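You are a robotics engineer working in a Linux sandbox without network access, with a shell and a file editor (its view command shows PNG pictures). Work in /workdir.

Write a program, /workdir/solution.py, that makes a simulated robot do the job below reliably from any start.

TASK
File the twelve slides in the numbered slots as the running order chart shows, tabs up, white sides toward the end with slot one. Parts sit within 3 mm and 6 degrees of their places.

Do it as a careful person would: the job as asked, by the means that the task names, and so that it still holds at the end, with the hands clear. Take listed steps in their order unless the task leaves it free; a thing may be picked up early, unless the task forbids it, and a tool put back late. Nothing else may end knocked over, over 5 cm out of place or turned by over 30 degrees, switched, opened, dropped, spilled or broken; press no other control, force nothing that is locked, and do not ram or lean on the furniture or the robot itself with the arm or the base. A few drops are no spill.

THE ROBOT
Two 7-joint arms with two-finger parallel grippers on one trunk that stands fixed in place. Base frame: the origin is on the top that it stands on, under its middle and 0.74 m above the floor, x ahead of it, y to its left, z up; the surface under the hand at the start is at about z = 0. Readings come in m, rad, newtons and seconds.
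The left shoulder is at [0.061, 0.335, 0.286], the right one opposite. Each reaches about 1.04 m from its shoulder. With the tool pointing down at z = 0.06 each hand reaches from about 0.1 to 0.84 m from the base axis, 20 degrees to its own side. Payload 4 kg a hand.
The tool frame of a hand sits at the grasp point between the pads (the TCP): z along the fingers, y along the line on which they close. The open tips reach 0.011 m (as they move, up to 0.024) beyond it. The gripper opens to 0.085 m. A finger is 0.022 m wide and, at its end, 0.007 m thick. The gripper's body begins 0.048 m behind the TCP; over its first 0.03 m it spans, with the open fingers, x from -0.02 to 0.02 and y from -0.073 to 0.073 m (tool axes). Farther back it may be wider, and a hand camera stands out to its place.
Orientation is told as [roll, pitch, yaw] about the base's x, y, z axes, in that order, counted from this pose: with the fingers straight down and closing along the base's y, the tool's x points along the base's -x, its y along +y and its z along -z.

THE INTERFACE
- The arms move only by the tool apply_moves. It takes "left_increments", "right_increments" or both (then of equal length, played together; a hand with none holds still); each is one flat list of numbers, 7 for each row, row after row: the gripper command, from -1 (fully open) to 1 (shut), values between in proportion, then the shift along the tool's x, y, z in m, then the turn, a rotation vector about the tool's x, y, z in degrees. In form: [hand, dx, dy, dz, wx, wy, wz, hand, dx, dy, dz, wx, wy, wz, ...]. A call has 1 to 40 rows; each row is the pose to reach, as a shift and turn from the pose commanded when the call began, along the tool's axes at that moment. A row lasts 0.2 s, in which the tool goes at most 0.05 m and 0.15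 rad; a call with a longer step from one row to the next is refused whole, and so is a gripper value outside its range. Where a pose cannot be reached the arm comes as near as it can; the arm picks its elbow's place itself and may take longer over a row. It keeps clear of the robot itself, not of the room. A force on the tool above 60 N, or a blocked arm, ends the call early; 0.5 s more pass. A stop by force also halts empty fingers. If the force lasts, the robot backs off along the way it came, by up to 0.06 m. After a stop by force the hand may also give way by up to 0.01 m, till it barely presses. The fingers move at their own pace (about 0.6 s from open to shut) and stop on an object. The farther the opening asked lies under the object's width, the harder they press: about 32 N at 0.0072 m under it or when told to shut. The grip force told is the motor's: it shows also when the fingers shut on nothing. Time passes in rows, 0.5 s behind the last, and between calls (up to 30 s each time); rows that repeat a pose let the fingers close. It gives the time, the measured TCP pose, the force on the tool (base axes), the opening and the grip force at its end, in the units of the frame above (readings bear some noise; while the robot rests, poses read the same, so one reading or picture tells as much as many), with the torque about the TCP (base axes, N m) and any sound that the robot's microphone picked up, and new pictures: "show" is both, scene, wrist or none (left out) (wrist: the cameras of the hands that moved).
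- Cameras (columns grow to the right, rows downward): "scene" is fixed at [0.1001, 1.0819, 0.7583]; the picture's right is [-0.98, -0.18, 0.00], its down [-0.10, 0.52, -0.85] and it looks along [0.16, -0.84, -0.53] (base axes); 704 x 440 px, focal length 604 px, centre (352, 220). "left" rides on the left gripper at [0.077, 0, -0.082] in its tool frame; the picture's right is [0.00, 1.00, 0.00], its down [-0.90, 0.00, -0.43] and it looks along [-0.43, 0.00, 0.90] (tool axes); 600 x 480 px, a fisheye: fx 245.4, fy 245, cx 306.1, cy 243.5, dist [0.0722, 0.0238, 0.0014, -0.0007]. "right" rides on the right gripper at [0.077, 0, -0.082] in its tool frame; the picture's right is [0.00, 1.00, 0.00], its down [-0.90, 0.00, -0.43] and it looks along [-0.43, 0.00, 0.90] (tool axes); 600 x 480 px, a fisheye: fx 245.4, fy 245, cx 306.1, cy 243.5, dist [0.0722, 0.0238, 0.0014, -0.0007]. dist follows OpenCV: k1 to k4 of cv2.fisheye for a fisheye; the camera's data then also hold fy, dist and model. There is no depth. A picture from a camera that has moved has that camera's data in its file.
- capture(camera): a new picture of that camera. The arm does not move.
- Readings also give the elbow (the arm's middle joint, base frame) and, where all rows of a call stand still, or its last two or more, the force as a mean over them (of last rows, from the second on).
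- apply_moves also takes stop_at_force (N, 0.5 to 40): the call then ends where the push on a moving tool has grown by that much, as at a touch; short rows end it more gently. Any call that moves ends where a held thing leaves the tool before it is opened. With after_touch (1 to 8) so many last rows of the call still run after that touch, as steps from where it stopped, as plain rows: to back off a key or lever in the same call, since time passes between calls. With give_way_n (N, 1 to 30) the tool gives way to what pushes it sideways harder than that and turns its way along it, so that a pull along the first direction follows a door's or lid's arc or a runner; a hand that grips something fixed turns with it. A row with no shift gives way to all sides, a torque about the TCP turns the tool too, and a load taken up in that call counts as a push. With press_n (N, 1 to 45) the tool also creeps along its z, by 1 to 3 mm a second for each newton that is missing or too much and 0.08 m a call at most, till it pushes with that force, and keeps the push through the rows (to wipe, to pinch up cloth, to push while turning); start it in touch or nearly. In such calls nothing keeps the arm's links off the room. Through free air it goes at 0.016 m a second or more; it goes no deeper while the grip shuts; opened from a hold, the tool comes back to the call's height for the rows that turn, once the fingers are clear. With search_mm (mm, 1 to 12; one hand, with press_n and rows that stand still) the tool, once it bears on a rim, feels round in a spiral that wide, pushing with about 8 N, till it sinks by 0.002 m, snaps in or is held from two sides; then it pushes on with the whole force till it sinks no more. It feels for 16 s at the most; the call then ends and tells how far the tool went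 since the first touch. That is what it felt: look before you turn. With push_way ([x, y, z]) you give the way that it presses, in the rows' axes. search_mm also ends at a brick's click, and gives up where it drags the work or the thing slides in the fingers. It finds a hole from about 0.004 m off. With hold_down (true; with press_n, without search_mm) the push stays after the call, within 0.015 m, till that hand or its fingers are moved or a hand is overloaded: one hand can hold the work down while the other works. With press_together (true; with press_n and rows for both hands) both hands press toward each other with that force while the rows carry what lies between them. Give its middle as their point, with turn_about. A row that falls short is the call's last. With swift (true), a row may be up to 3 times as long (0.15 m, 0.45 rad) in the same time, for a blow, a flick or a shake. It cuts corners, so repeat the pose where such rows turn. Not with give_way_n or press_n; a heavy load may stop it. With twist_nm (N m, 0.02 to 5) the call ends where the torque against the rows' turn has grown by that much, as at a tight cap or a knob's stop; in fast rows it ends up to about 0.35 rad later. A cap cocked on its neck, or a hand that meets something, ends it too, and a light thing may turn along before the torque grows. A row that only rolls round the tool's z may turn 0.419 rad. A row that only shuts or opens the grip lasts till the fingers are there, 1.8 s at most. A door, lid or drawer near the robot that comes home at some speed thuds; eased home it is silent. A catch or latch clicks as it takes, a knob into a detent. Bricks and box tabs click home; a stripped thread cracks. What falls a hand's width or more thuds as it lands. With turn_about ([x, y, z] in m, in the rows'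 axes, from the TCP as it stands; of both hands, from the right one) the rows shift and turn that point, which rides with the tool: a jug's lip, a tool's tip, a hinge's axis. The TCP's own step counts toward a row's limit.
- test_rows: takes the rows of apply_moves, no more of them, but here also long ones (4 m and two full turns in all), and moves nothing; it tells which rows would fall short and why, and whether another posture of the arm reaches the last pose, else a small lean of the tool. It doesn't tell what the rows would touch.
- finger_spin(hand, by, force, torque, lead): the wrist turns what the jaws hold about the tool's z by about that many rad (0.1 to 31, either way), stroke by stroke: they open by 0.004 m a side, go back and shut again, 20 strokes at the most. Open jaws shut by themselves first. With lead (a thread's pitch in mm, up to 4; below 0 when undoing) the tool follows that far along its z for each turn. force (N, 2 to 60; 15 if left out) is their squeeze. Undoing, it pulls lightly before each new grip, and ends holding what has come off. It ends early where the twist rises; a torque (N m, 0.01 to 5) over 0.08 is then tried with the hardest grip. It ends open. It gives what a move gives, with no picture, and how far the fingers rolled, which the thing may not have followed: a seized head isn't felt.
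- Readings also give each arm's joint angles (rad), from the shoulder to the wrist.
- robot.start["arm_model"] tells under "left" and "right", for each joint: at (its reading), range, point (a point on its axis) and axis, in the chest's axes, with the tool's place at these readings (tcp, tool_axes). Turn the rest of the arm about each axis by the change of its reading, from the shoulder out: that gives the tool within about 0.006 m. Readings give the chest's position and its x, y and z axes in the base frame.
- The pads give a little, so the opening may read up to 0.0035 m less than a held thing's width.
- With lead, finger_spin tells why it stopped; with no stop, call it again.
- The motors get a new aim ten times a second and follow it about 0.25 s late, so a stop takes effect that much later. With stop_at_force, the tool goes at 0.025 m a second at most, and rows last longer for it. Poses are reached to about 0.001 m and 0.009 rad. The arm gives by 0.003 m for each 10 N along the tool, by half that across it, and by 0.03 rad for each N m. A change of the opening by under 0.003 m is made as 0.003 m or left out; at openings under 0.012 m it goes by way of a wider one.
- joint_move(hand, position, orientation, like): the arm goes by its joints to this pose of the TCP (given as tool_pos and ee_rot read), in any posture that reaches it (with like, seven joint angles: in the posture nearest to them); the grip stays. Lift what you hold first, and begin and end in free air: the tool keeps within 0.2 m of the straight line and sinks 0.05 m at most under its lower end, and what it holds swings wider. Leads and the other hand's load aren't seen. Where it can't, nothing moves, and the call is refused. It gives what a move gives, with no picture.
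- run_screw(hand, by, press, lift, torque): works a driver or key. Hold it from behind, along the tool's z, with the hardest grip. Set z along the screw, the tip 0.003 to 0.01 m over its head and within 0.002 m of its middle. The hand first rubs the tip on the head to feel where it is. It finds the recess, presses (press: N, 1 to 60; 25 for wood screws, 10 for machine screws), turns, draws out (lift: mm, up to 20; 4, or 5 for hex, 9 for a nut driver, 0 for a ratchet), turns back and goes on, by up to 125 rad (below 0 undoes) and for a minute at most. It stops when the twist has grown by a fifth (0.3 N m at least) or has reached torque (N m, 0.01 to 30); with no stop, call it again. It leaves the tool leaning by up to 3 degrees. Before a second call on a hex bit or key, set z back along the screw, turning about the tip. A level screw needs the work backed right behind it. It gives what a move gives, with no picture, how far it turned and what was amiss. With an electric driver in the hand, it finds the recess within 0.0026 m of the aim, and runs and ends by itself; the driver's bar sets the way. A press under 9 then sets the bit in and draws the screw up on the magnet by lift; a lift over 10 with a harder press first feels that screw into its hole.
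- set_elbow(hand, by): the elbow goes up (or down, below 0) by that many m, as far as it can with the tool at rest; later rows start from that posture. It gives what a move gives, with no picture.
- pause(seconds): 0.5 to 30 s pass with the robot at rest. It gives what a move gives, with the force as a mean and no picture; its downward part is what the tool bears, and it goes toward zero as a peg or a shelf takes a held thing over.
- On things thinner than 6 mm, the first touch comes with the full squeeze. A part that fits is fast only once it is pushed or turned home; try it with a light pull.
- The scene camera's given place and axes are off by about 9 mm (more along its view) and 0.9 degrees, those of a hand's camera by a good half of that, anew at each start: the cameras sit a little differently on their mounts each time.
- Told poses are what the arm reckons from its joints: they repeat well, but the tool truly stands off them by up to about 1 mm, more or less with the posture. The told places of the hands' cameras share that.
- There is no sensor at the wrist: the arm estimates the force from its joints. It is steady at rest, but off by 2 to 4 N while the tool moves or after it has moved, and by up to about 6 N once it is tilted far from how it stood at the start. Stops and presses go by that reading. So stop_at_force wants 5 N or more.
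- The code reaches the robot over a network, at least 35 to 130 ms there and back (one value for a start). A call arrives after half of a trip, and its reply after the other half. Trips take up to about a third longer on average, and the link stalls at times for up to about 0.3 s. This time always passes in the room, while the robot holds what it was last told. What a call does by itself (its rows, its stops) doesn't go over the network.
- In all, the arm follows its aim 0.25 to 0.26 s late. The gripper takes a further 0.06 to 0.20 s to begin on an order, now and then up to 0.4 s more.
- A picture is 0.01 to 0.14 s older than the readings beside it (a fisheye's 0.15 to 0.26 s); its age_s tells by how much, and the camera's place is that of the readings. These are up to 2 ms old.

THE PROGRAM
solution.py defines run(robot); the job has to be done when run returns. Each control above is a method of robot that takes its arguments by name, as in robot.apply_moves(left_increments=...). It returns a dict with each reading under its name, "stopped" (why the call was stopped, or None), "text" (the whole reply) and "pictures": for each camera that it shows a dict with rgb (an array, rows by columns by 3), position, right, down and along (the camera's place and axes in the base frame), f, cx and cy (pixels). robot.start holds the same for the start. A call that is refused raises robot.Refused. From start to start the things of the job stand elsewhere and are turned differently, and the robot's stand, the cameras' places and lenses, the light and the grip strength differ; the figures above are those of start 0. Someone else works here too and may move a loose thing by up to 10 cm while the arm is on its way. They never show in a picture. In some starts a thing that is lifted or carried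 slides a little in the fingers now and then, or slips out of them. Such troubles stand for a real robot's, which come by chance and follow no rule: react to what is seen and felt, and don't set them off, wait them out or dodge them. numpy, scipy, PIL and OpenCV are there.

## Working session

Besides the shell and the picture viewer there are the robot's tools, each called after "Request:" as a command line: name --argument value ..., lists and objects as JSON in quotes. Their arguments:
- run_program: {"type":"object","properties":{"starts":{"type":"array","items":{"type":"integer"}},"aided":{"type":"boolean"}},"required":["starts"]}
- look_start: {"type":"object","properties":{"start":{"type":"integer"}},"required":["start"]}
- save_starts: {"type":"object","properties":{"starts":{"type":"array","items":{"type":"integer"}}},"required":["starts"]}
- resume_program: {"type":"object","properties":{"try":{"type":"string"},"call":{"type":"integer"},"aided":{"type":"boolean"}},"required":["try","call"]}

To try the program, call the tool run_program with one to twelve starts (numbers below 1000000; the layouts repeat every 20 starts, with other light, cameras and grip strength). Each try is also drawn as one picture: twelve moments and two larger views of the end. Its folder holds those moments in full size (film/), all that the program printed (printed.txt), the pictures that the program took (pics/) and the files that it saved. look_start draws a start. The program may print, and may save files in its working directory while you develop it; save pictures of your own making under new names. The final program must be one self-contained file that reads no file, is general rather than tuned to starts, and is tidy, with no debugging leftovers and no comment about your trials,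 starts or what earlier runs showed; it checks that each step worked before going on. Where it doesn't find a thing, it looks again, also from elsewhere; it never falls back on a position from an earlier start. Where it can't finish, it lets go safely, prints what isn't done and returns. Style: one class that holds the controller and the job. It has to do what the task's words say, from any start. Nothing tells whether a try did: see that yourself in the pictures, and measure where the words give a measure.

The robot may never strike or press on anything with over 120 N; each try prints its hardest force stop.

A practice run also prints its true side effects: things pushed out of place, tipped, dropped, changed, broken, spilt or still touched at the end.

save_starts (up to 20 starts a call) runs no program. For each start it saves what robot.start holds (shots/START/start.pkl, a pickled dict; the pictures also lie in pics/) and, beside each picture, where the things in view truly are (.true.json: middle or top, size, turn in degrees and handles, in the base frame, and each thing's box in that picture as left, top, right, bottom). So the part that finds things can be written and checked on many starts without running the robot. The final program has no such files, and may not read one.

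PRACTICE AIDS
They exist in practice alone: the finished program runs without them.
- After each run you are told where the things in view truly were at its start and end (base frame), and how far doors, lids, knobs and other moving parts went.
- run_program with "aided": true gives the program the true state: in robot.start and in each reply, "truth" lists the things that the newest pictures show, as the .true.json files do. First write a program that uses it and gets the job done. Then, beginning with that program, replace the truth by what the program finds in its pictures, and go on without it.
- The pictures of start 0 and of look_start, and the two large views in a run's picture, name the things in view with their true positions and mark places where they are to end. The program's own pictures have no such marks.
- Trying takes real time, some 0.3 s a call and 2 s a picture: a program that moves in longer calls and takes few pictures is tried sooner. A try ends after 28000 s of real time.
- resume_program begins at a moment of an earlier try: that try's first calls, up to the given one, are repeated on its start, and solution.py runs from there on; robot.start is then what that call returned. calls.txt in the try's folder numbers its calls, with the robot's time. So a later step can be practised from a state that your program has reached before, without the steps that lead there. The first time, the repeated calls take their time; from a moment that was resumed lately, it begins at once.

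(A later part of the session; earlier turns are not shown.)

```bash
cd /workdir/dev; sed -n 322,528p p1_geo.py
```

```text
    corner = shift(-0.0042 + FILE.headroom * max(np.tan(lean), 0), 0, SLIDE_HALF - depth)
    return corner @ turn(Y, -lean) @ shift(PAD_WIDTH / 2, 0, TIP) @ turn(Z, 0 if white_side else np.pi) @ POINT_DOWN


def corner_grasp(lean, bite):
    """A leaning grasp for a slide that lies on something: the pads end `bite` past its far face."""
    side = np.sign(lean)
    corner = shift(side * (SLIDE_FACE + bite), 0, SLIDE_HALF - 0.013)
    return (corner @ turn(Y, -lean) @ shift(-side * PAD_WIDTH / 2, 0, TIP)
            @ turn(Z, 0 if side > 0 else np.pi) @ POINT_DOWN)


def lifting_grasp(along, lean, bite):
    """A grasp across a slide whose fingertips end `bite` past a point that is `along` above its middle."""
    return shift(z=along) @ turn(Y, -lean) @ shift(z=TIP - bite) @ POINT_DOWN


def pinched_length(grasp):
    """How much of a slide's side edges lies between the pads."""
    across, _, ahead = apply(inv(grasp), grid(0, 0, np.arange(-0.024, 0.0241, 0.001))).T
    return 0.001 * np.sum((abs(across) < PAD_WIDTH / 2) & (ahead < TIP - 0.0005) & (ahead > TIP - 0.035))


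def loose_grasps():
    """The grasps for a fallen slide, by two edges or two corners; the upright ones can take it straight to a slot."""
    near_top = [(grasp_on_slide(side, rad(lean), GRIP_REACH), abs(lean) / 20)
                for side, lean in product((True, False), (0, 19, -19))]
    near_top += [(corner_grasp(rad(side * lean), bite), 1.0 + (bite == 0))
                 for side, lean, bite in product((1, -1), (28, 35, 44, 55, 70, 90, 110), (0.005, 0))]
    grasps = [Record(pose=turn(X, quarter * np.pi / 2) @ pose, cost=cost, width=2 * SLIDE_HALF, upright=quarter == 0)
              for quarter, (pose, cost) in product(range(4), near_top)]
    for along, lean, bite in product(np.arange(-8, 9) * 0.0033, range(-90, 91, 15),
                                     (0.007, 0.004, SLIDE_FACE)):
        pose = lifting_grasp(along, rad(lean), bite)
        length = pinched_length(pose)
        if length < 0.0075 or abs(lean) < 70 and bite < 0.003:
            continue
        for eighth, spin in product(range(0, 8, 1 if along == 0 and bite > 0.005 else 2), (0, np.pi)):
            corners = eighth % 2
            grasps.append(Record(pose=turn(X, eighth * np.pi / 4) @ pose @ turn(Z, spin), upright=False,
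                                 cost=1.5 + 3 * corners + max(0.016 - length, 0) / 0.003,
                                 width=SLIDE_DIAGONAL if corners else 2 * SLIDE_HALF))
    return grasps


LOOSE_GRASPS = loose_grasps()


# ---------------------------------------------------------------- pictures

# How far a fit searches (spans) and how far it is expected to stray (slack), in shift and turn.
LOOSE = dict(spans=(0.014, 0.014, 0.013, 0, 0, 0.06), slack=(0.01, 0.01, 0.008, 0.015, 0.015, 0.05))
CLOSE = dict(spans=(0.007, 0.007, 0, 0, 0, 0.05), slack=(0.01, 0.01, 0.0008, 0.004, 0.004, 0.05))
STILL = dict(spans=(0.0015, 0.0015, 0, 0, 0, 0.01), slack=(0.001, 0.001, 0.0008, 0.004, 0.004, 0.01))
IN_HAND = dict(spans=(0.001, 0, 0.002, 0, 0, 0), slack=(0.001, 0.0007, 0.003, 0.01, 0.015, 0.015))
AT_REST = dict(spans=(0.001, 0.001, 0.001, 0, 0, 0), slack=(0.001, 0.001, 0.001, 0.02, 0.02, 0.02))


def project(view, points, camera=None):
    """The pixels at which a fisheye view shows the points."""
    camera = view.camera if camera is None else camera
    local = (points - camera[:3, 3]) @ camera[:3, :3]
    radius = np.hypot(local[..., 0], local[..., 1]) + 1e-12
    angle = np.minimum(np.arctan2(radius, local[..., 2]), 1.5)
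    bent = angle * np.polyval(np.r_[view.distortion[::-1], 1], angle ** 2)
    return local[..., :2] * (bent / radius)[..., None] * view.focal + view.centre


def sample(image, pixels):
    """The image at the pixels, which may come in an array of any shape."""
    flat = pixels.reshape(-1, 2).astype(np.float32)
    block = np.resize(flat, (len(flat) // 1000 + 1, 1000, 2))
    values = cv2.remap(image, block, None, cv2.INTER_CUBIC, borderMode=cv2.BORDER_REPLICATE)
    return values.reshape(block.size // 2, -1)[:len(flat)].reshape(*pixels.shape[:-1], -1)


def in_sight(view, points, boxes):
    pixels = project(view, points)
    height, width = view.image.shape[:2]
    inside = (pixels > 5).all(1) & (pixels < [width - 6, height - 6]).all(1)
    inside &= norm(pixels - view.centre, axis=1) < 285
    return inside & ~hidden(view.camera[:3, 3], points, view.boxes + boxes)


def edge_profiles(view, model, pose, boxes, reach):
    """For each edge point in sight, how much the picture looks like that edge along its normal."""
    edges = model.edges
    sight = apply(inv(pose), view.camera[:3, 3]) - edges.point
    slope = np.clip((sight * edges.inward).sum(1) / np.maximum(sight[:, 2], 1e-3), -8, 8)
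    keep = (slope > edges.slopes[:, 0]) & (slope < edges.slopes[:, 1])
    keep &= in_sight(view, apply(pose, edges.point), boxes)
    if keep.sum() < 8:
        return None
    points, look = edges.point[keep], edges.look[keep]
    pixels = project(view, apply(pose, points))
    tangents = project(view, apply(pose, points + 1e-3 * edges.along[keep])) - pixels
    tangents /= norm(tangents, axis=1, keepdims=True)
    normals = tangents[:, ::-1] * [1, -1]
    inward = project(view, apply(pose, points + 1e-3 * edges.inward[keep])) - pixels
    normals *= np.sign((inward * normals).sum(1, keepdims=True))
    offsets = np.arange(-reach - 0.5, reach + 0.6, 0.5)
    line = pixels[:, None] + offsets[:, None] * normals[:, None]
    colours = np.mean([sample(view.image, line + t * tangents[:, None]) for t in (-1, 0, 1)], axis=0)
    change = colours[:, 2:] - colours[:, :-2]
    response = np.where(look.any(1)[:, None], (change * look[:, None]).sum(2), norm(change, axis=2) / 1.6)
    floor = 2.0 + 0.012 * colours[:, 1:-1].mean(2)
    return Record(points=points, pixels=pixels, normals=normals, group=edges.group[keep],
                  crosswise=abs(edges.along[keep, 1]) > 0.5, offsets=offsets[1:-1], response=response,
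                  strength=np.maximum(response, 0) / floor)


def edge_matches(profiles):
    """The nearest strong peak of each profile, to a fraction of a pixel."""
    r, offsets = profiles.response, profiles.offsets
    peak = (r[:, 1:-1] >= r[:, :-2]) & (r[:, 1:-1] >= r[:, 2:]) & (profiles.strength[:, 1:-1] > 1)
    merit = peak * np.sqrt(profiles.strength[:, 1:-1]) * np.exp(-(offsets[1:-1] / offsets[-1]) ** 2)
    found = merit.max(1) > 0
    rows, best = np.flatnonzero(found), merit.argmax(1)[found] + 1
    a, b, c = r[rows, best - 1], r[rows, best], r[rows, best + 1]
    offset = offsets[best] + 0.25 * (a - c) / np.minimum(a - 2 * b + c, -1e-6)
    normals = profiles.normals[found]
    return Record(found=found, offset=offset, points=profiles.points[found], normals=normals,
                  pixels=profiles.pixels[found] + offset[:, None] * normals)


def misfit(view, matches, pose, camera=None):
    return ((project(view, apply(pose, matches.points), camera) - matches.pixels) * matches.normals).sum(1)


def search_pose(view, model, pose, boxes, spans):
    """The pose within the spans (of shift and turn) at which the most edges show."""
    probe = edge_profiles(view, model, pose, boxes, 1)
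    if probe is None:
        return pose
    axes = np.flatnonzero(spans)
    sway = np.array([misfit(view, probe, pose @ nudge(np.eye(6)[k] * spans[k] * 0.01)) * 100 for k in axes])
    counts = np.clip(np.percentile(abs(sway), 85, axis=1) / 1.1, 1, 14 if len(axes) < 4 else 6).astype(int)
    trials = np.array(list(product(*[np.linspace(-1, 1, 2 * n + 1) for n in counts])))
    reach = int(min(abs(sway).sum(0).max(), 45)) + 2
    profiles = edge_profiles(view, model, pose, boxes, reach)
    grain = max(0.5, 0.8 * (np.percentile(abs(sway), 85, axis=1) / counts).max())
    merit = cv2.GaussianBlur(np.tanh(profiles.strength / 3), (0, 1), 2 * grain)
    index = np.clip(np.rint(2 * (trials @ sway + reach)).astype(int), 0, merit.shape[1] - 1)
    scores = merit[np.arange(len(merit)), index].mean(1) * (1 - 0.04 * (trials ** 2).sum(1))
    step = np.zeros(6)
    step[axes] = trials[scores.argmax()] * np.array(spans)[axes]
    return pose @ nudge(step)


def fit_pose(view, model, pose, boxes, spans, slack):
    """Fit a model to a view; boxes(pose) lists what may hide the edges.

    The fit tells the matched share of all the edges, of the worst group (support), and of
    the worse of the two directions in which the edges run (pinned).
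    """
    anchor = pose = search_pose(view, model, pose, boxes(pose), spans)
    for reach in (4, 2.5, 2, 2):
        profiles = edge_profiles(view, model, pose, boxes(pose), reach)
        matches = profiles and edge_matches(profiles)
        if profiles is None or len(matches.points) < 8:
            return Record(pose=pose, support=0.0, pinned=0.0, share=0.0, matches=None)
        step = minimise(lambda s: misfit(view, matches, anchor @ nudge(s)), np.array(slack), reach / 4)
        pose = anchor @ nudge(step)
    good = matches.found.copy()
    good[good] = abs(misfit(view, matches, pose)) < 0.8

    def worst(*parts):
        return min(good[part].sum() / max(part.sum(), 10) for part in parts)

    return Record(pose=pose, share=good.mean(), support=worst(*(profiles.group == g for g in range(3))),
                  pinned=worst(profiles.crosswise, ~profiles.crosswise), matches=matches)


def table_colour(view):
    points = grid(np.linspace(0.1, 0.55, 30), np.linspace(-0.6, 0.6, 70), 0)
    points = points[in_sight(view, points, [])]
    if len(points) < 50:
        return np.median(view.image.reshape(-1, 3), axis=0)
    return np.median(sample(view.image, project(view, points)), axis=0)


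def tone_image(view):
    """The colours of a view against that of the wooden table."""
    return np.log((np.maximum(view.image, 0) + 8) / (table_colour(view) + 8))


def shows_table(view, points):
    tone = sample(np.float32(tone_image(view)), project(view, points))
    return in_sight(view, points, []) & (np.ptp(tone, axis=1) < 0.3) & (tone.mean(1) > -0.7)


def cue_image(view):
    """How white, and how slate grey, each pixel is."""
    tone = tone_image(view)
    cool = np.clip((tone[..., 2] - tone[..., 0] - 0.15) / 0.25, 0, 1)
    light = np.clip((tone.min(2) + 0.35) / 0.3, 0, 1)
    return np.dstack([cool * light, cool * (1 - light)]).astype(np.float32)


def coarse_poses(views, model, area, boxes, count):
    """The likeliest poses of a thing on the table within area (x0, x1, y0, y1), best first."""
    cell, border = 0.004, int((model.size + 0.06) / 0.004)
    xs = area[0] + cell * np.arange(-border, (area[1] - area[0]) / cell + border)
    ys = area[2] + cell * np.arange(-border, (area[3] - area[2]) / cell + border)
    plan = np.stack(np.meshgrid(xs, ys, indexing="ij"), -1).reshape(-1, 2)
    cues = [cue_image(view) for view in views]
    maps = {}
```

```bash
cd /workdir/dev; cat p2_ctl.py
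```

```text
# ---------------------------------------------------------------- the robot and the job

class SlideFiler:
    """The controller of both arms, and the job."""

    def __init__(self, robot):
        self.robot = robot
        self.reading = robot.start
        self.opening = {hand: FULL_OPENING for hand in HANDS}
        self.mount = {hand: np.eye(4) for hand in HANDS}    # the error of each camera's told place
        self.white = {hand: np.ones(3) for hand in HANDS}   # the colour of white paper to each camera
        self.arms = {hand: self.arm_geometry(hand) for hand in HANDS}
        self.body = MAST + [box(arm.shoulder * [1, 1, 0] - [0.05, 0.05, 0], arm.shoulder + [0.05, 0.05, 0.07])
                            for arm in self.arms.values()]
        self.aimed = {hand: self.tool(hand) for hand in HANDS}      # the tool's pose less the servo's scatter
        self.parked = set()
        self.things, self.racks, self.slides = [], [], []
        self.file = self.chart = self.held = self.clutter = None

    def arm_geometry(self, hand):
        model = self.robot.start["arm_model"][hand]
        chest = np.array(self.robot.start["chest position"])
        points = np.array(model["point"]) + chest
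        picture = self.robot.start["pictures"][hand]
        return Record(shoulder=np.r_[points[0, :2], points[1, 2]], side=np.sign(points[0, 1]),
                      hand_length=norm(points[5] - chest - model["tcp"]),
                      first_sense=np.sign(model["axis"][0][2]), last_sense=np.sign(model["axis"][6][2]),
                      posture=np.array(model["at"]), camera=inv(self.tool(hand)) @ self.told_camera(picture))

    # ------------------------------------------------------------ moving

    def tool(self, hand):
        pose = shift(*self.reading[hand + "_tool_pos"])
        pose[:3, :3] = Rotation.from_euler("xyz", self.reading[hand + "_ee_rot"]).as_matrix()
        return pose @ POINT_DOWN

    def rows(self, hand, poses):
        start, grip = self.aimed[hand], 1 - 2 * self.opening[hand] / FULL_OPENING
        steps = [step_between(start, pose) for pose in poses]
        for last, step in zip(steps, steps[1:]):
            if norm(step[3:] - last[3:]) > np.pi:       # count on past half a turn
                step[3:] *= 1 - 2 * np.pi / norm(step[3:])
        return {hand + "_increments": [float(v) for s in steps for v in (grip, *s[:3], *np.degrees(s[3:]))]}

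    def play(self, hand, poses, **options):
        """Go through the poses, one to a row; false if the move was stopped."""
        self.parked.discard(hand)
        while poses:
            poses = self.line(self.aimed[hand], poses[0], 0.048) + poses[1:]
            self.reading = self.robot.apply_moves(**self.rows(hand, poses[:40]), **options)
            self.aimed[hand], last = self.tool(hand), poses[:40][-1]
            if self.reading["stopped"]:
                return False
            if self.at(hand, last, 0.002, 0.015):
                self.aimed[hand] = last @ nudge(0.25 * step_between(last, self.tool(hand)))
            poses = poses[40:]
        return True

    @staticmethod
    def line(start, end, pace):
        step = step_between(start, end)
        count = int(max(norm(step[:3]) / pace, norm(step[3:]) / 0.145)) + 1
        return [start @ nudge(step * k / count) for k in range(1, count + 1)]

    def at(self, hand, pose, distance=0.005, angle=0.03):
        step = step_between(self.tool(hand), pose)
        return norm(step[:3]) < distance and norm(step[3:]) < angle

    def slide_to(self, hand, pose, pace=0.02):
        return self.play(hand, self.line(self.aimed[hand], pose, pace) + [pose])

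    def lift(self, hand, height, pace=0.02):
        return height <= 0 or self.slide_to(hand, shift(z=height) @ self.aimed[hand], pace)

    def feel_to(self, hand, pose, pace=0.004):
        """Move slowly in a line; false if the hand touched something on the way."""
        return self.play(hand, self.line(self.aimed[hand], pose, pace), stop_at_force=TOUCH_FORCE)

    def set_fingers(self, hand, opening):
        self.opening[hand] = opening
        self.play(hand, [self.aimed[hand]] * 3)

    def polar(self, hand, pose):
        """A tool pose as the wrist's radius and bearing, the height, the swivel and two leans."""
        arm = self.arms[hand]
        wrist = apply(pose, -arm.hand_length * Z) - arm.shoulder
        bearing = np.arctan2(wrist[1], wrist[0])
        level = pose @ POINT_DOWN
        pitch, roll = -np.arcsin(level[2, 0]), np.arctan2(level[2, 1], level[2, 2])
        return np.array([norm(wrist[:2]), bearing, pose[2, 3], wrap(heading(level) - bearing - np.pi), pitch, roll])

    def from_polar(self, hand, values):
        radius, bearing, height, swivel, pitch, roll = values
        arm = self.arms[hand]
        pose = turn(Z, swivel + bearing + np.pi) @ turn(Y, pitch) @ turn(X, roll) @ POINT_DOWN
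        pose[:3, 3] = arm.shoulder + radius * np.array([np.cos(bearing), np.sin(bearing), 0])
        pose[:3, 3] += arm.hand_length * pose[:3, 2]
        pose[2, 3] = height
        return pose

    def stretch(self, hand, pose):
        arm = self.arms[hand]
        return norm(apply(pose, -arm.hand_length * Z) - arm.shoulder)

    def room(self, hand, poses, spheres):
        """How far the spheres, given in the tool frame, keep from everything known."""
        shoulder = self.arms[hand].shoulder
        boxes = self.bulk() + [box(shoulder - [0.05, 0.05, 0], shoulder + [0.04, 0.05, 0.4]), TABLE]
        return np.min(clearance(np.array([apply(pose, spheres[:, :3]) for pose in poses]), boxes) - spheres[:, 3])

    def bulk(self):
        return self.solids() + (carried(self.chart.pose, CHART_STAND) if self.chart else [])

    def solids(self, without=None, moved=None, pose=None):
        """The things and the slides in them as close boxes, with the thing `moved` put at pose."""
        boxes = list(self.body)
        for thing in self.things + ([moved] if moved and not any(moved is t for t in self.things) else []):
            place = pose if thing is moved else thing.pose
            boxes += carried(place, thing.model.solids)
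            for slot, slide in thing.content.items():
                if slide is not without:
                    boxes += carried(place @ thing.model.slots[slot], [SLIDE_BOX])
        return boxes

    def finger_room(self, pose, slide, width=2 * SLIDE_HALF):
        """How far the fingers, open round the slide or shut on it, keep from everything else."""
        return clearance(apply(pose, finger_points(width)), self.solids(slide) + [TABLE]).min()

    def over_clutter(self, pose):
        """Whether a low part of the hand is above something on the table that is not known."""
        centres, radii = apply(pose, HAND_SPHERES[:, :3]), HAND_SPHERES[:, 3]
        low = centres[:, 2] - radii < 0.11
        return bool((norm(centres[low, None, :2] - self.clutter[:, :2], axis=2) < radii[low, None]).any())

    def attainable(self, hand, pose, margin=0.008):
        """Whether the arm can take the pose, with all but the fingers clear of everything."""
        _, bearing, _, swivel, _, _ = self.polar(hand, pose)
        return (WRIST_RANGE[0] < self.stretch(hand, pose) < WRIST_RANGE[1] and abs(swivel) < MAX_SWIVEL
                and abs(bearing) < rad(125) and self.room(hand, [pose], HAND_SPHERES) > margin)

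    def strain(self, hand, pose):
        """A cost that grows as the pose nears the limits of the arm, or an obstacle."""
        _, bearing, _, swivel, _, _ = self.polar(hand, pose)
        inward = -pose[0, 2] * np.cos(bearing) - pose[1, 2] * np.sin(bearing)
        return (max(abs(swivel) - rad(120), 0) / rad(15) + max(inward - 0.45, 0) / 0.1
                + max(abs(self.stretch(hand, pose) - np.mean(WRIST_RANGE)) - 0.19, 0) / 0.015
                + max(0.025 - self.room(hand, [pose], HAND_SPHERES), 0) / 0.01)

    def route(self, hand, start, end, load=None):
        """Poses that lead up from start, round the arm's base and down to end, or None.

        load is the pose in the tool frame of a slide that the hand carries.
        """
        spheres = [HAND_SPHERES, FINGER_SPHERES]
        if load is not None:
            spheres.append(np.c_[apply(load, SLIDE_SPHERES[:, :3]), SLIDE_SPHERES[:, 3]])
        spheres = np.vstack(spheres)
        for lift, (inward, upward) in product((0, -0.025, 0.05), ((0, 0), (0.06, 0.02), (0, 0.08), (-0.06, 0.04),
                                                                  (0.12, 0.1), (0, 0.2), (0.2, 0.2))):
            tops = [shift(z=max(TRAVEL_HEIGHT + lift - pose[2, 3], 0)) @ pose for pose in (start, end)]
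            a, b = (self.polar(hand, pose) for pose in tops)
            if self.at(hand, start):
                wound = self.arms[hand].last_sense * self.reading[hand + "_joint angles"][6]
                a[3] = wound + wrap(a[3] - wound)
            bulge = np.array([-inward, 0, upward, 0, 0, 0])
            coarse = [self.from_polar(hand, a + (b - a) * u + bulge * np.sin(np.pi * u))
                      for u in np.linspace(0, 1, 17)]
            stretches = [self.stretch(hand, pose) for pose in coarse[1:]]
            if min(stretches) < WRIST_RANGE[0] or max(stretches) > WRIST_RANGE[1] + 0.005:
                continue
            if self.room(hand, coarse[1:], spheres) < min(0.015, self.room(hand, tops, spheres) - 0.003):
                continue
            steps = np.array([step_between(p, q) for p, q in zip(coarse, coarse[1:])])
            count = int(16 * max(norm(steps[:, :3], axis=1).max() / 0.042, norm(steps[:, 3:], axis=1).max() / 0.135)) + 1
            swing = [self.from_polar(hand, a + (b - a) * u + bulge * np.sin(np.pi * u))
                     for u in np.linspace(0, 1, count + 1)[1:]]
            return self.line(start, tops[0], 0.03) + swing + self.line(tops[1], end, 0.02)
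        return None

    def rehearse(self, hand, poses):
        """Whether the arm, from its present posture, would follow all the poses."""
        picks = np.unique(np.linspace(0, len(poses) - 1, 40).round().astype(int))
        try:
            reply = self.robot.test_rows(**self.rows(hand, [poses[k] for k in picks]))
        except self.robot.Refused:
            return False
        return "short" not in reply["text"]

    def can_follow(self, hand, pose, load=None, onward=None):
        """Whether the arm can go to the pose, and carry the load from there to the pose onward."""
        there = self.route(hand, self.tool(hand), pose, load if onward is None else None)
        across = [] if onward is None else self.route(hand, pose, onward, load)
        return there is not None and across is not None and self.rehearse(hand, there + across)

    def travel(self, hand, pose):
        """Take the hand through free air to the pose; true if it got there."""
        load = self.held.pose if self.held and self.held.hand == hand else None
        path = self.route(hand, self.tool(hand), pose, load)
        return path is not None and self.play(hand, path + [pose]) and self.at(hand, pose)

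    def park(self, hand):
        """Take a hand out to its own side, and untwist its arm there if need be."""
        if hand in self.parked:
            return
        arm = self.arms[hand]
        bearing = arm.side * rad(65)
        pose = self.from_polar(hand, [0.40, bearing, 0.26, 0, 0, 0])
        arrived = self.travel(hand, pose)
        joints = self.reading[hand + "_joint angles"]
        if not arrived or joints[1] < 0 or max(abs(joints[2]), abs(joints[4])) > 1.5:
            self.lift(hand, 0.25 - self.tool(hand)[2, 3])
            like = [arm.first_sense * bearing, 0.3, -0.2, 1.7, 0.05, 1.2, 0.0]
            angles = Rotation.from_matrix((pose @ POINT_DOWN)[:3, :3]).as_euler("xyz")
            try:
                self.reading = self.robot.joint_move(hand=hand, position=pose[:3, 3].tolist(),
                                                     orientation=angles.tolist(), like=like)
                self.aimed[hand] = self.tool(hand)
            except self.robot.Refused:
                print(f"The {hand} arm could not be parked.")
        self.parked.add(hand)

    def call_up(self, hand):
        """Leave the table to one hand."""
        self.park(HANDS[1 - HANDS.index(hand)])

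    # ------------------------------------------------------------ seeing

    @staticmethod
    def told_camera(picture):
        pose = shift(*picture["position"])
        pose[:3, :3] = Rotation.from_matrix(np.array([picture[k] for k in ("right", "down", "along")]).T).as_matrix()
        return pose

    def look(self, hand, picture=None):
        picture = picture or self.robot.capture(camera=hand)["pictures"][hand]
        tool, told = self.tool(hand), self.told_camera(picture)
        return Record(hand=hand, tool=tool, told=told, camera=told @ self.mount[hand], white=self.white[hand],
                      image=cv2.GaussianBlur(np.asarray(picture["rgb"], np.float32), (0, 0), 0.6),
                      focal=np.array([picture["f"], picture["fy"]]), distortion=np.array(picture["dist"]),
                      centre=np.array([picture["cx"], picture["cy"]]),
                      boxes=carried(tool, gripper_boxes(self.reading[hand + "_finger_gap"])))

    def blockers(self, view, moved=None, pose=None, without=None):
        """The boxes that can hide something in a view, with the thing `moved` put at pose."""
        boxes = self.solids(without, moved, pose)
        if self.held and self.held.hand == view.hand and self.held.slide is not without:
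            boxes += carried(view.tool @ self.held.pose, [SLIDE_BOX])
        return boxes

    def fit(self, view, thing, ranges, pose=None):
        """Fit a thing to a view near the given pose, or near where it was last seen."""
        return fit_pose(view, thing.model, thing.pose if pose is None else pose,
                        lambda p: self.blockers(view, thing, p), **ranges)

    def find(self, views, thing, area, accept=lambda pose: True):
        """Search the views for a thing; true if it was found, which sets its pose."""
        others = [t for t in self.things if t is not thing]
        boxes = self.body + [b for t in others for b in carried(t.pose, t.model.solids)]
        fits = [self.fit(view, thing, LOOSE, pose)
                for pose in filter(accept, coarse_poses(views, thing.model, area, boxes, 5))
                if all(norm(pose[:2, 3] - t.pose[:2, 3]) > 0.07 for t in others)
                for view in sorted(views, key=lambda v: norm(v.camera[:2, 3] - pose[:2, 3]))[:2]]
        fits = [fit for fit in fits if fit.share > 0.6 and (fit.support > 0.4 or fit.pinned > 0.9)]
        if not fits:
            return False
        best = max(fits, key=lambda fit: 2 * fit.share + fit.support + fit.pinned)
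        thing.pose = on_table(best.pose)
        return True

    def viewpoints(self, hand, target, offset, yaw):
        """Tool poses that show the target, best first, with the camera near target + offset."""
        arm = self.arms[hand]
        outward = (target - arm.shoulder) * [1, 1, 0]
        outward /= norm(outward)
        options = product((0, 0.04, 0.08, 0.14), (0, 0.04, -0.04, 0.09, -0.09, -0.18), (0, 25, -25, 50, -50, 90, -90),
                          (10, 25, -5, -20, -35), (0, 15, -15, 30, -30))
        for up, out, spin, pitch, roll in sorted(options, key=lambda o: 12 * o[0] + 14 * abs(o[1]) + abs(o[2]) / 50
                                                 + abs(o[3] - 10) / 40 + abs(o[4]) / 40):
            pose = turn(Z, yaw + rad(spin)) @ turn(Y, rad(pitch)) @ turn(X, rad(roll)) @ POINT_DOWN
            pose[:3, 3] = target + offset + up * Z + out * outward - apply(pose, arm.camera[:3, 3])
            across, down, ahead = apply(inv(pose @ arm.camera), target)
            if (abs(across) < 0.45 * ahead and -0.5 * ahead < down < 0.02 * ahead and pose[2, 3] > 0.115
                    and abs(self.polar(hand, pose)[3]) < rad(140) and self.stretch(hand, pose) > 0.29
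                    and self.attainable(hand, pose, 0.025)
                    and self.room(hand, [pose], FINGER_SPHERES + [0, 0, 0.04 * bool(self.held), 0]) > 0.02):
                yield pose

    def view_of(self, hand, target, offset, yaw):
        """Go and take a picture of the target; None if the hand has no way to see it."""
        for _, pose in zip(range(5), self.viewpoints(hand, np.array(target), np.array(offset), yaw)):
            path = self.route(hand, self.tool(hand), pose, self.held and self.held.pose)
            if path and self.rehearse(hand, path):
                self.play(hand, path + [pose])
                return self.look(hand)
        return None

    def nearest_hands(self, point):
        """The hands, the one first for which the point lies better."""
        return sorted(HANDS, key=lambda hand: abs(norm((point - self.arms[hand].shoulder)[:2]) - 0.36))

    def outward_yaw(self, hand, point):
        """The tool's yaw that has the last joint in the middle of its range over the point."""
        away = point - self.arms[hand].shoulder
        return np.arctan2(away[1], away[0]) + np.pi

    def relocate(self, thing, hand):
        """Find a thing again that may no longer be where it was, looking from more than one side."""
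        x, y = thing.pose[:2, 3]
        facing = heading(thing.pose)
        for height, spin, radius in ((0.28, 0, 0.15), (0.36, 1.2, 0.2), (0.36, -1.2, 0.3)):
            target = np.array([x, y, 0.03])
            view = self.view_of(hand, target, height * Z, self.outward_yaw(hand, target) + spin)
            if view and self.find([view], thing, (x - radius, x + radius, y - radius, y + radius),
                                  lambda pose: thing is self.file or abs(wrap(heading(pose) - facing)) < np.pi / 2):
                return True
        return False

    # ------------------------------------------------------------ the survey

    def find_everything(self):
        """Find the chart, the racks and the file from high above the table."""
        views = [self.look(hand, self.robot.start["pictures"][hand]) for hand in HANDS]
        table = (0.0, 0.62, -0.6, 0.6)
        self.find_chart(views)
        for ahead, aside, spin in ((0.33, 0.22, 180), (0.36, 0.15, 90), (0.25, 0.38, 140)):
            for hand in HANDS:
                side = self.arms[hand].side
                pose = shift(ahead, side * aside, 0.33) @ turn(Z, side * rad(spin)) @ turn(Y, rad(5)) @ POINT_DOWN
                if spin < 180:
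                    self.call_up(hand)
                self.lift(hand, 0.3 - self.tool(hand)[2, 3])
                self.travel(hand, pose)
                views.append(self.look(hand))
            self.find_chart(views)
            while len(self.racks) < 2:
                rack = Record(model=RACK, pose=None, content={})
                for slot in range(len(RACK.slots)):
                    rack.content[slot] = Record(holder=rack, slot=slot, facing=np.eye(4), number=None)
                if not self.find(views[2:], rack, table):
                    break
                self.racks.append(rack)
                self.things.append(rack)
            file = Record(model=FILE, pose=None, content={})
            if self.file is None and self.find(views[2:], file, table):
                self.file = file
                self.things.append(file)
            if len(self.things) == 4:
                return self.find_clutter(views)
        raise RuntimeError("the chart, the two racks and the file were not all found")

    def find_chart(self, views):
        chart = Record(model=CHART, pose=None, content={})
        if self.chart is None and self.find(views, chart, (0.25, 0.75, -0.45, 0.45)):
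            self.chart = chart
            self.things.append(chart)

    def find_clutter(self, views):
        """Note the places, away from the known things, that no view shows as bare table."""
        points = grid(np.arange(-0.1, 0.8, 0.015), np.arange(-0.75, 0.75, 0.015), 0)
        bare = np.any([shows_table(view, points) for view in views], axis=0)
        self.clutter = points[~bare & (clearance(points, self.bulk()) > 0.04)]

    def study_rack(self, hand, rack):
        """Look at a rack from all round; the views calibrate the camera and show the slides."""
        side = self.arms[hand].side
        for _ in range(3):
            views = []
            for spin, offset in ((180, [0.10, 0, 0.19]), (180 + 80 * side, [0, 0.03 * side, 0.28]),
                                 (180 + 100 * side, [-0.10, 0.02 * side, 0.18]),
                                 (180 - 85 * side, [-0.10, -0.03 * side, 0.18]), (180 - 100 * side, [0.03, -0.03 * side, 0.15])):
                views += filter(None, [self.view_of(hand, apply(rack.pose, 0.03 * Z), rack.pose[:3, :3] @ offset,
                                                    heading(rack.pose) + rad(spin))])
            ways = [(pose, [self.fit(view, rack, LOOSE, pose) for view in views])
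                    for pose in (rack.pose, rack.pose @ turn(Z, np.pi))]
            rack.pose, fits = max(ways, key=lambda way: sum(fit.share for fit in way[1]))
            sightings = [(view, fit) for view, fit in zip(views, fits) if fit.share > 0.75]
            if self.calibrate(hand, rack, sightings):
                return [view for view, _ in sightings]
            if not self.relocate(rack, hand):
                break
        raise RuntimeError(f"the {hand} camera could not be calibrated")

    def calibrate(self, hand, thing, sightings):
        """Solve for the camera's mount and the thing's place, dropping the sightings that disagree."""
        def unpack(values):
            pose = thing.pose @ shift(*values[6:8]) @ turn(Z, values[8])
            cameras = [shift(*sway) @ view.told @ nudge(values[:6])
                       for sway, (view, _) in zip(values[9:].reshape(-1, 3), sightings)]
            return pose, cameras

        def residuals(values):
            pose, cameras = unpack(values)
            return np.concatenate([misfit(view, fit.matches, pose, camera)
                                   for camera, (view, fit) in zip(cameras, sightings)])

        while len(sightings) >= 3:
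            slack = np.r_[0.005, 0.005, 0.008, [0.012] * 3, 0.02, 0.02, 0.1, [0.0004] * 3 * len(sightings)]
            values = minimise(residuals, slack, 1.0)
            sways = abs(values[9:]).reshape(-1, 3).max(1)
            if np.median(abs(residuals(values))) < 0.35 and sways.max() < 0.002:
                thing.pose, cameras = unpack(values)
                self.mount[hand] = nudge(values[:6])
                for camera, (view, _) in zip(cameras, sightings):
                    view.camera = camera
                return True
            del sightings[sways.argmax()]
        return False
```

```bash
cd /workdir/dev; sed -n 1,270p p3_job.py
```

```text
    def study_slides(self, hand, rack, views):
        """Note the appearance of each slide in a rack, and which way its white side faces."""
        def sights_of(slide):
            paper = apply(rack.pose, [mark[:3] for mark in RACK.marks if mark[4] > 0])
            sights = [slide_appearance(view, self.blockers(view, without=slide), self.place(slide), paper)
                      for view in views]
            return sorted(filter(None, sights), key=lambda seen: seen.size)

        for slide in rack.content.values():
            for offset in ([0.09, 0, 0.16], [0.12, 0, 0.2], [-0.1, 0, 0.16]):
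                if any(seen.size > 22 for seen in sights_of(slide)):
                    break
                view = self.view_of(hand, self.place(slide)[:3, 3], rack.pose[:3, :3] @ offset, heading(rack.pose) + np.pi)
                if view and self.confirm(view, rack):
                    views.append(view)
            sights = sights_of(slide)
            if not sights:
                raise RuntimeError("a slide in a rack could not be seen")
            frames = {-1: 0.6, 1: 0.35} | {seen.side: seen.frame for seen in sights if seen.size > 15}
            slide.appearance, self.white[hand] = blend(sights), sights[-1].white
            slide.facing = turn(Z, np.pi * (frames[1] > frames[-1]))

    def read_chart(self):
        """The appearance of the chart's pictures in the running order."""
        sights = [[] for _ in CELLS]
        by_column = sorted(range(len(CELLS)), key=lambda k: CELLS[k][1])
        for attempt, k in product(range(4), by_column):
            if sights[k]:
                continue
            target = apply(self.chart.pose @ BOARD, CELLS[k] * [0, 0.6, 0.85])
            hand = self.nearest_hands(target)[attempt // 3]
            self.call_up(hand)
            view = self.view_of(hand, target, self.chart.pose[:3, :3] @ [-0.16, 0, 0.2 + 0.03 * attempt],
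                                heading(self.chart.pose) + self.arms[hand].side * rad(90))
            if view and self.confirm(view, self.chart):
                for seen, cell in zip(sights, CELLS):
                    seen += filter(None, [cell_appearance(view, [], self.chart.pose, cell)])
        if not all(sights):
            raise RuntimeError("the chart could not be read")
        return [blend(seen) for seen in sights]

    def survey(self):
        """Find the things, calibrate both cameras, and give each slide its number from the chart."""
        self.find_everything()
        self.racks.sort(key=lambda rack: -rack.pose[1, 3])
        for hand, rack in zip(HANDS, self.racks):
            self.call_up(hand)
            self.study_slides(hand, rack, self.study_rack(hand, rack))
        cells = self.read_chart()
        slides = [slide for rack in self.racks for slide in rack.content.values()]
        costs = np.array([[unlikeness(slide.appearance, cell) for slide in slides] for cell in cells])
        self.slides = [slides[k] for k in linear_sum_assignment(costs)[1]]
        for number, slide in enumerate(self.slides):
            slide.number, slide.face, slide.lies, slide.failed = number, paint_face(cells[number]), None, []

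    # ------------------------------------------------------------ slides and slots

    @staticmethod
    def place(spot):
        """The pose of a slide in its slot."""
        return spot.holder.pose @ spot.holder.model.slots[spot.slot] @ spot.facing

    def home(self, slide):
        return Record(holder=self.file, slot=slide.number, facing=np.eye(4))

    def filed(self, slide):
        return slide.holder is self.file and slide.slot == slide.number and slide.facing[0, 0] > 0

    def free_spots(self, file_slots):
        slots = list(product([self.file], file_slots)) + list(product(self.racks, range(len(RACK.slots))))
        return [Record(holder=holder, slot=slot, facing=turn(Z, spin))
                for spin in (0, np.pi) for holder, slot in slots if slot not in holder.content]

    def destinations(self, slide):
        """Where a slide may go: its own slot, else a free one from which it can be taken on."""
        yield self.home(slide)
        for spot in self.free_spots((15, 13)):
            if self.grasps(slide, spot, self.home(slide)):
                yield spot

    @staticmethod
    def note_put(slide, spot):
        slide.holder, slide.slot, slide.facing = spot.holder, spot.slot, spot.facing
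        spot.holder.content[spot.slot] = slide

    def note_loose(self, slide, pose):
        """Note that a slide is neither in a slot nor held, and was last at about this pose."""
        if slide.holder:
            del slide.holder.content[slide.slot]
        self.held, slide.holder, slide.lies = None, None, pose

    def track(self, view, thing):
        """Update a thing's place from a view; false if it doesn't show there.

        A few edges do to show that the thing is still there, but it takes more to move it.
        """
        unmoved = False
        for ranges in (STILL, CLOSE, LOOSE):
            fit = self.fit(view, thing, ranges)
            near = norm(fit.pose[:2, 3] - thing.pose[:2, 3]) < 0.002
            if fit.share > 0.85 and (near or fit.pinned > 0.75 and len(fit.matches.points) > 35):
                thing.pose = shift(z=fit.pose[2, 3]) @ on_table(fit.pose)
                return True
            unmoved |= near and fit.share > 0.7 and fit.pinned > 0.55
        return unmoved

    def confirm(self, view, thing):
        """Track a thing, or else look for it elsewhere and return false."""
        if self.track(view, thing):
            return True
        print(f"The {thing.model.name} is not where it was; looking for it.")
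        if not self.relocate(thing, view.hand):
            raise RuntimeError(f"the {thing.model.name} could not be found again")
        return False

    def gripping(self):
        return self.held and abs(self.reading[self.held.hand + "_finger_gap"] - self.held.width) < 0.005

    def measure_hold(self, view):
        """Update the slide's pose in the fingers from a view; false if it can't be made out.

        Its picture suggests how far it has slid down, and its edges tell where exactly it is. If it
        matches poorly, it may have been picked up another way up than it seemed.
        """
        def merit(fit):
            return fit.share + resemblance(view, boxes, slide.face, fit.pose)[0][0]

        def fits(pose):
            scores, _ = resemblance(view, boxes, slide.face, pose, np.c_[slips, 0 * slips])
            return [fit_pose(view, SLIDE[shows_white(view, pose)], pose @ shift(z=slip), lambda _: boxes, **IN_HAND)
                    for slip in (0, slips[scores.argmax(), 2])]

        slide, slips = self.held.slide, grid(0, 0, np.arange(-0.016, 0.0045, 0.001))
        boxes = self.blockers(view, without=slide)
        expected, *turned = quarter_turns(view.tool @ self.held.pose)
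        best = max(fits(expected), key=merit)
        if merit(best) < 1.25:
            other = max((fit for pose in turned for fit in fits(pose)), key=merit)
            best = other if merit(other) > merit(best) + 0.15 else best
        if merit(best) < 0.9:
            return False
        self.held.pose = inv(view.tool) @ best.pose
        return True

    def seated(self, view, slide):
        """A slide's pose in its slot, where it may lean, and how much the view looks like it there."""
        model = slide.holder.model
        steps = np.array([[(SLIDE_HALF - model.depth / 2) * lean, aside, 0, 0, lean, 0]
                          for lean in np.arange(-9, 10) / 9 * model.play for aside in (-0.001, 0, 0.001)])
        scores, _ = resemblance(view, self.blockers(view, without=slide), slide.face, self.place(slide), steps)
        step = steps[np.argmax(scores + 0.1 * (steps[:, 4] == 0))]
        return Record(pose=self.place(slide) @ nudge(step * [1, 0, 1, 1, 1, 1]), score=scores.max())

    @staticmethod
    def release_height(holder, hold):
        """How far above its seat a slide is let go, so that the fingertips stay off the holder."""
        reach = SLIDE_HALF - apply(inv(hold), FINGERTIPS)[:, 2].min()
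        return max(0.0015, reach - holder.model.headroom)

    def can_put(self, hand, slide, hold, spot, margin=0.0):
        """Whether a hand with this hold of the slide fits over the slot."""
        height = self.release_height(spot.holder, hold)
        put = shift(z=height) @ self.place(spot) @ inv(hold)
        return (height < 0.011 and abs(put[2, 1]) < 0.15 and self.attainable(hand, put, 0.004)
                and self.attainable(hand, shift(z=HOVER) @ put) and self.finger_room(put, slide) > margin)

    def held_fits(self, spot):
        return self.can_put(self.held.hand, self.held.slide, self.held.pose, spot, -0.0008)

    def grasps(self, slide, source, target):
        """The hands and grasps that can take a slide from one slot to the other, best first."""
        options = []
        for hand, white_side, lean in product(HANDS, (True, False), rad([0, 10, -10, 19, -19, 28, -28])):
            grasp = grasp_on_slide(white_side, lean, min(GRIP_REACH, source.holder.model.headroom))
            if all(self.can_put(hand, slide, inv(grasp), spot) for spot in (source, target)):
                eye = apply(grasp, self.arms[hand].camera[:3, 3])
                cost = abs(lean) / rad(8) + (hand in self.parked) + 0.3 * (not white_side)
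                cost += max(0.35 - abs(eye[0]) / norm(eye), 0) / 0.07
                cost += sum(self.strain(hand, self.place(spot) @ grasp) for spot in (source, target))
                options.append((cost, hand, grasp))
        return [option[1:] for option in sorted(options, key=lambda option: option[0])]

    # ------------------------------------------------------------ filing

    def plan(self, slide):
        """A hand and grasp with which the arm follows the whole way to a destination."""
        for spot in self.destinations(slide):
            for hand, grasp in self.grasps(slide, slide, spot):
                self.call_up(hand)
                if self.can_follow(hand, self.place(slide) @ grasp, inv(grasp), self.place(spot) @ grasp):
                    return hand, grasp
        raise RuntimeError(f"no way was found to take slide {slide.number + 1} to its slot")

    def grip(self, hand, slide, pose, width=2 * SLIDE_HALF):
        """Shut the fingers on the slide at this pose; true if they hold it."""
        opening = self.opening[hand]
        self.set_fingers(hand, HOLD_OPENING)
        self.note_loose(slide, pose)
        self.held = Record(slide=slide, hand=hand, pose=inv(self.tool(hand)) @ pose, width=width, tries=0)
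        if not self.gripping():
            self.held = None
            self.set_fingers(hand, opening)
        return self.held is not None

    def fetch(self, slide, hand, grasp):
        """Take a slide out of its slot by its side edges."""
        def aim(height):
            return shift(z=height) @ seat @ grasp

        seat, depth = self.place(slide), slide.holder.model.depth
        self.opening[hand] = APPROACH_OPENING
        if not self.travel(hand, aim(HOVER)):
            return
        view = self.look(hand)
        if not self.confirm(view, slide.holder):
            return
        seat = self.seated(view, slide).pose
        if not self.at(hand, aim(HOVER), 0.004):
            self.slide_to(hand, aim(HOVER))
        if not (self.feel_to(hand, aim(0.035), 0.005) and self.feel_to(hand, aim(0.022)) and self.feel_to(hand, aim(0))):
            self.note_loose(slide, seat)
        elif self.grip(hand, slide, seat):
            self.lift(hand, depth + 0.004, 0.005)
        self.lift(hand, 0.04)
        if self.gripping():
            self.measure_hold(self.look(hand))

    def deliver(self):
        """Put the held slide into the first destination that the arm can reach; failing that, lay it down."""
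        hand, hold = self.held.hand, self.held.pose
        self.held.tries += 1
        for spot in self.destinations(self.held.slide) if self.held.tries < 5 else ():
            if self.held_fits(spot) and self.can_follow(hand, self.place(spot) @ inv(hold), hold):
                return self.insert(spot)
        if not self.lay_down():
            raise RuntimeError(f"slide {self.held.slide.number + 1} could not be taken to any slot")

    def insert(self, spot):
        """Lower the held slide into a slot by sight and feel, and let go once it is well in."""
        def aim(height, aside=(0, 0)):
            return self.place(spot) @ shift(*aside, height) @ inv(self.held.pose)

        def sighted():
            view = self.look(hand)
            return self.gripping() and self.measure_hold(view) and self.held_fits(spot) and view

        hand, depth = self.held.hand, spot.holder.model.depth
        view = self.travel(hand, aim(HOVER)) and sighted()
        if not view or not self.confirm(view, spot.holder):
            return
        self.slide_to(hand, aim(HOVER - 0.004))
        for aside in 0.0008 * np.array([(0, 0), (0, 0), (1, 0), (-1, 0), (0, 1), (0, -1)]):
            view = self.feel_to(hand, aim(depth + 0.007)) and sighted()
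            if not view:
                break
            self.track(view, spot.holder)
            if self.feel_to(hand, aim(depth + 0.003, aside)):
                self.feel_to(hand, aim(self.release_height(spot.holder, self.held.pose), aside), 0.003)
            if self.gripping() and self.tool(hand)[2, 3] < aim(depth / 2)[2, 3]:
                return self.release(spot)
            self.lift(hand, 0.009, 0.005)
        self.lift(hand, 0.025, 0.005)

    def release(self, spot):
        """Let go of a slide in a slot, rise, and see that it sits there."""
        hand, slide = self.held.hand, self.held.slide
        self.set_fingers(hand, RELEASE_OPENING)
        self.held = None
        self.note_put(slide, spot)
        self.lift(hand, 0.025, 0.005)
```

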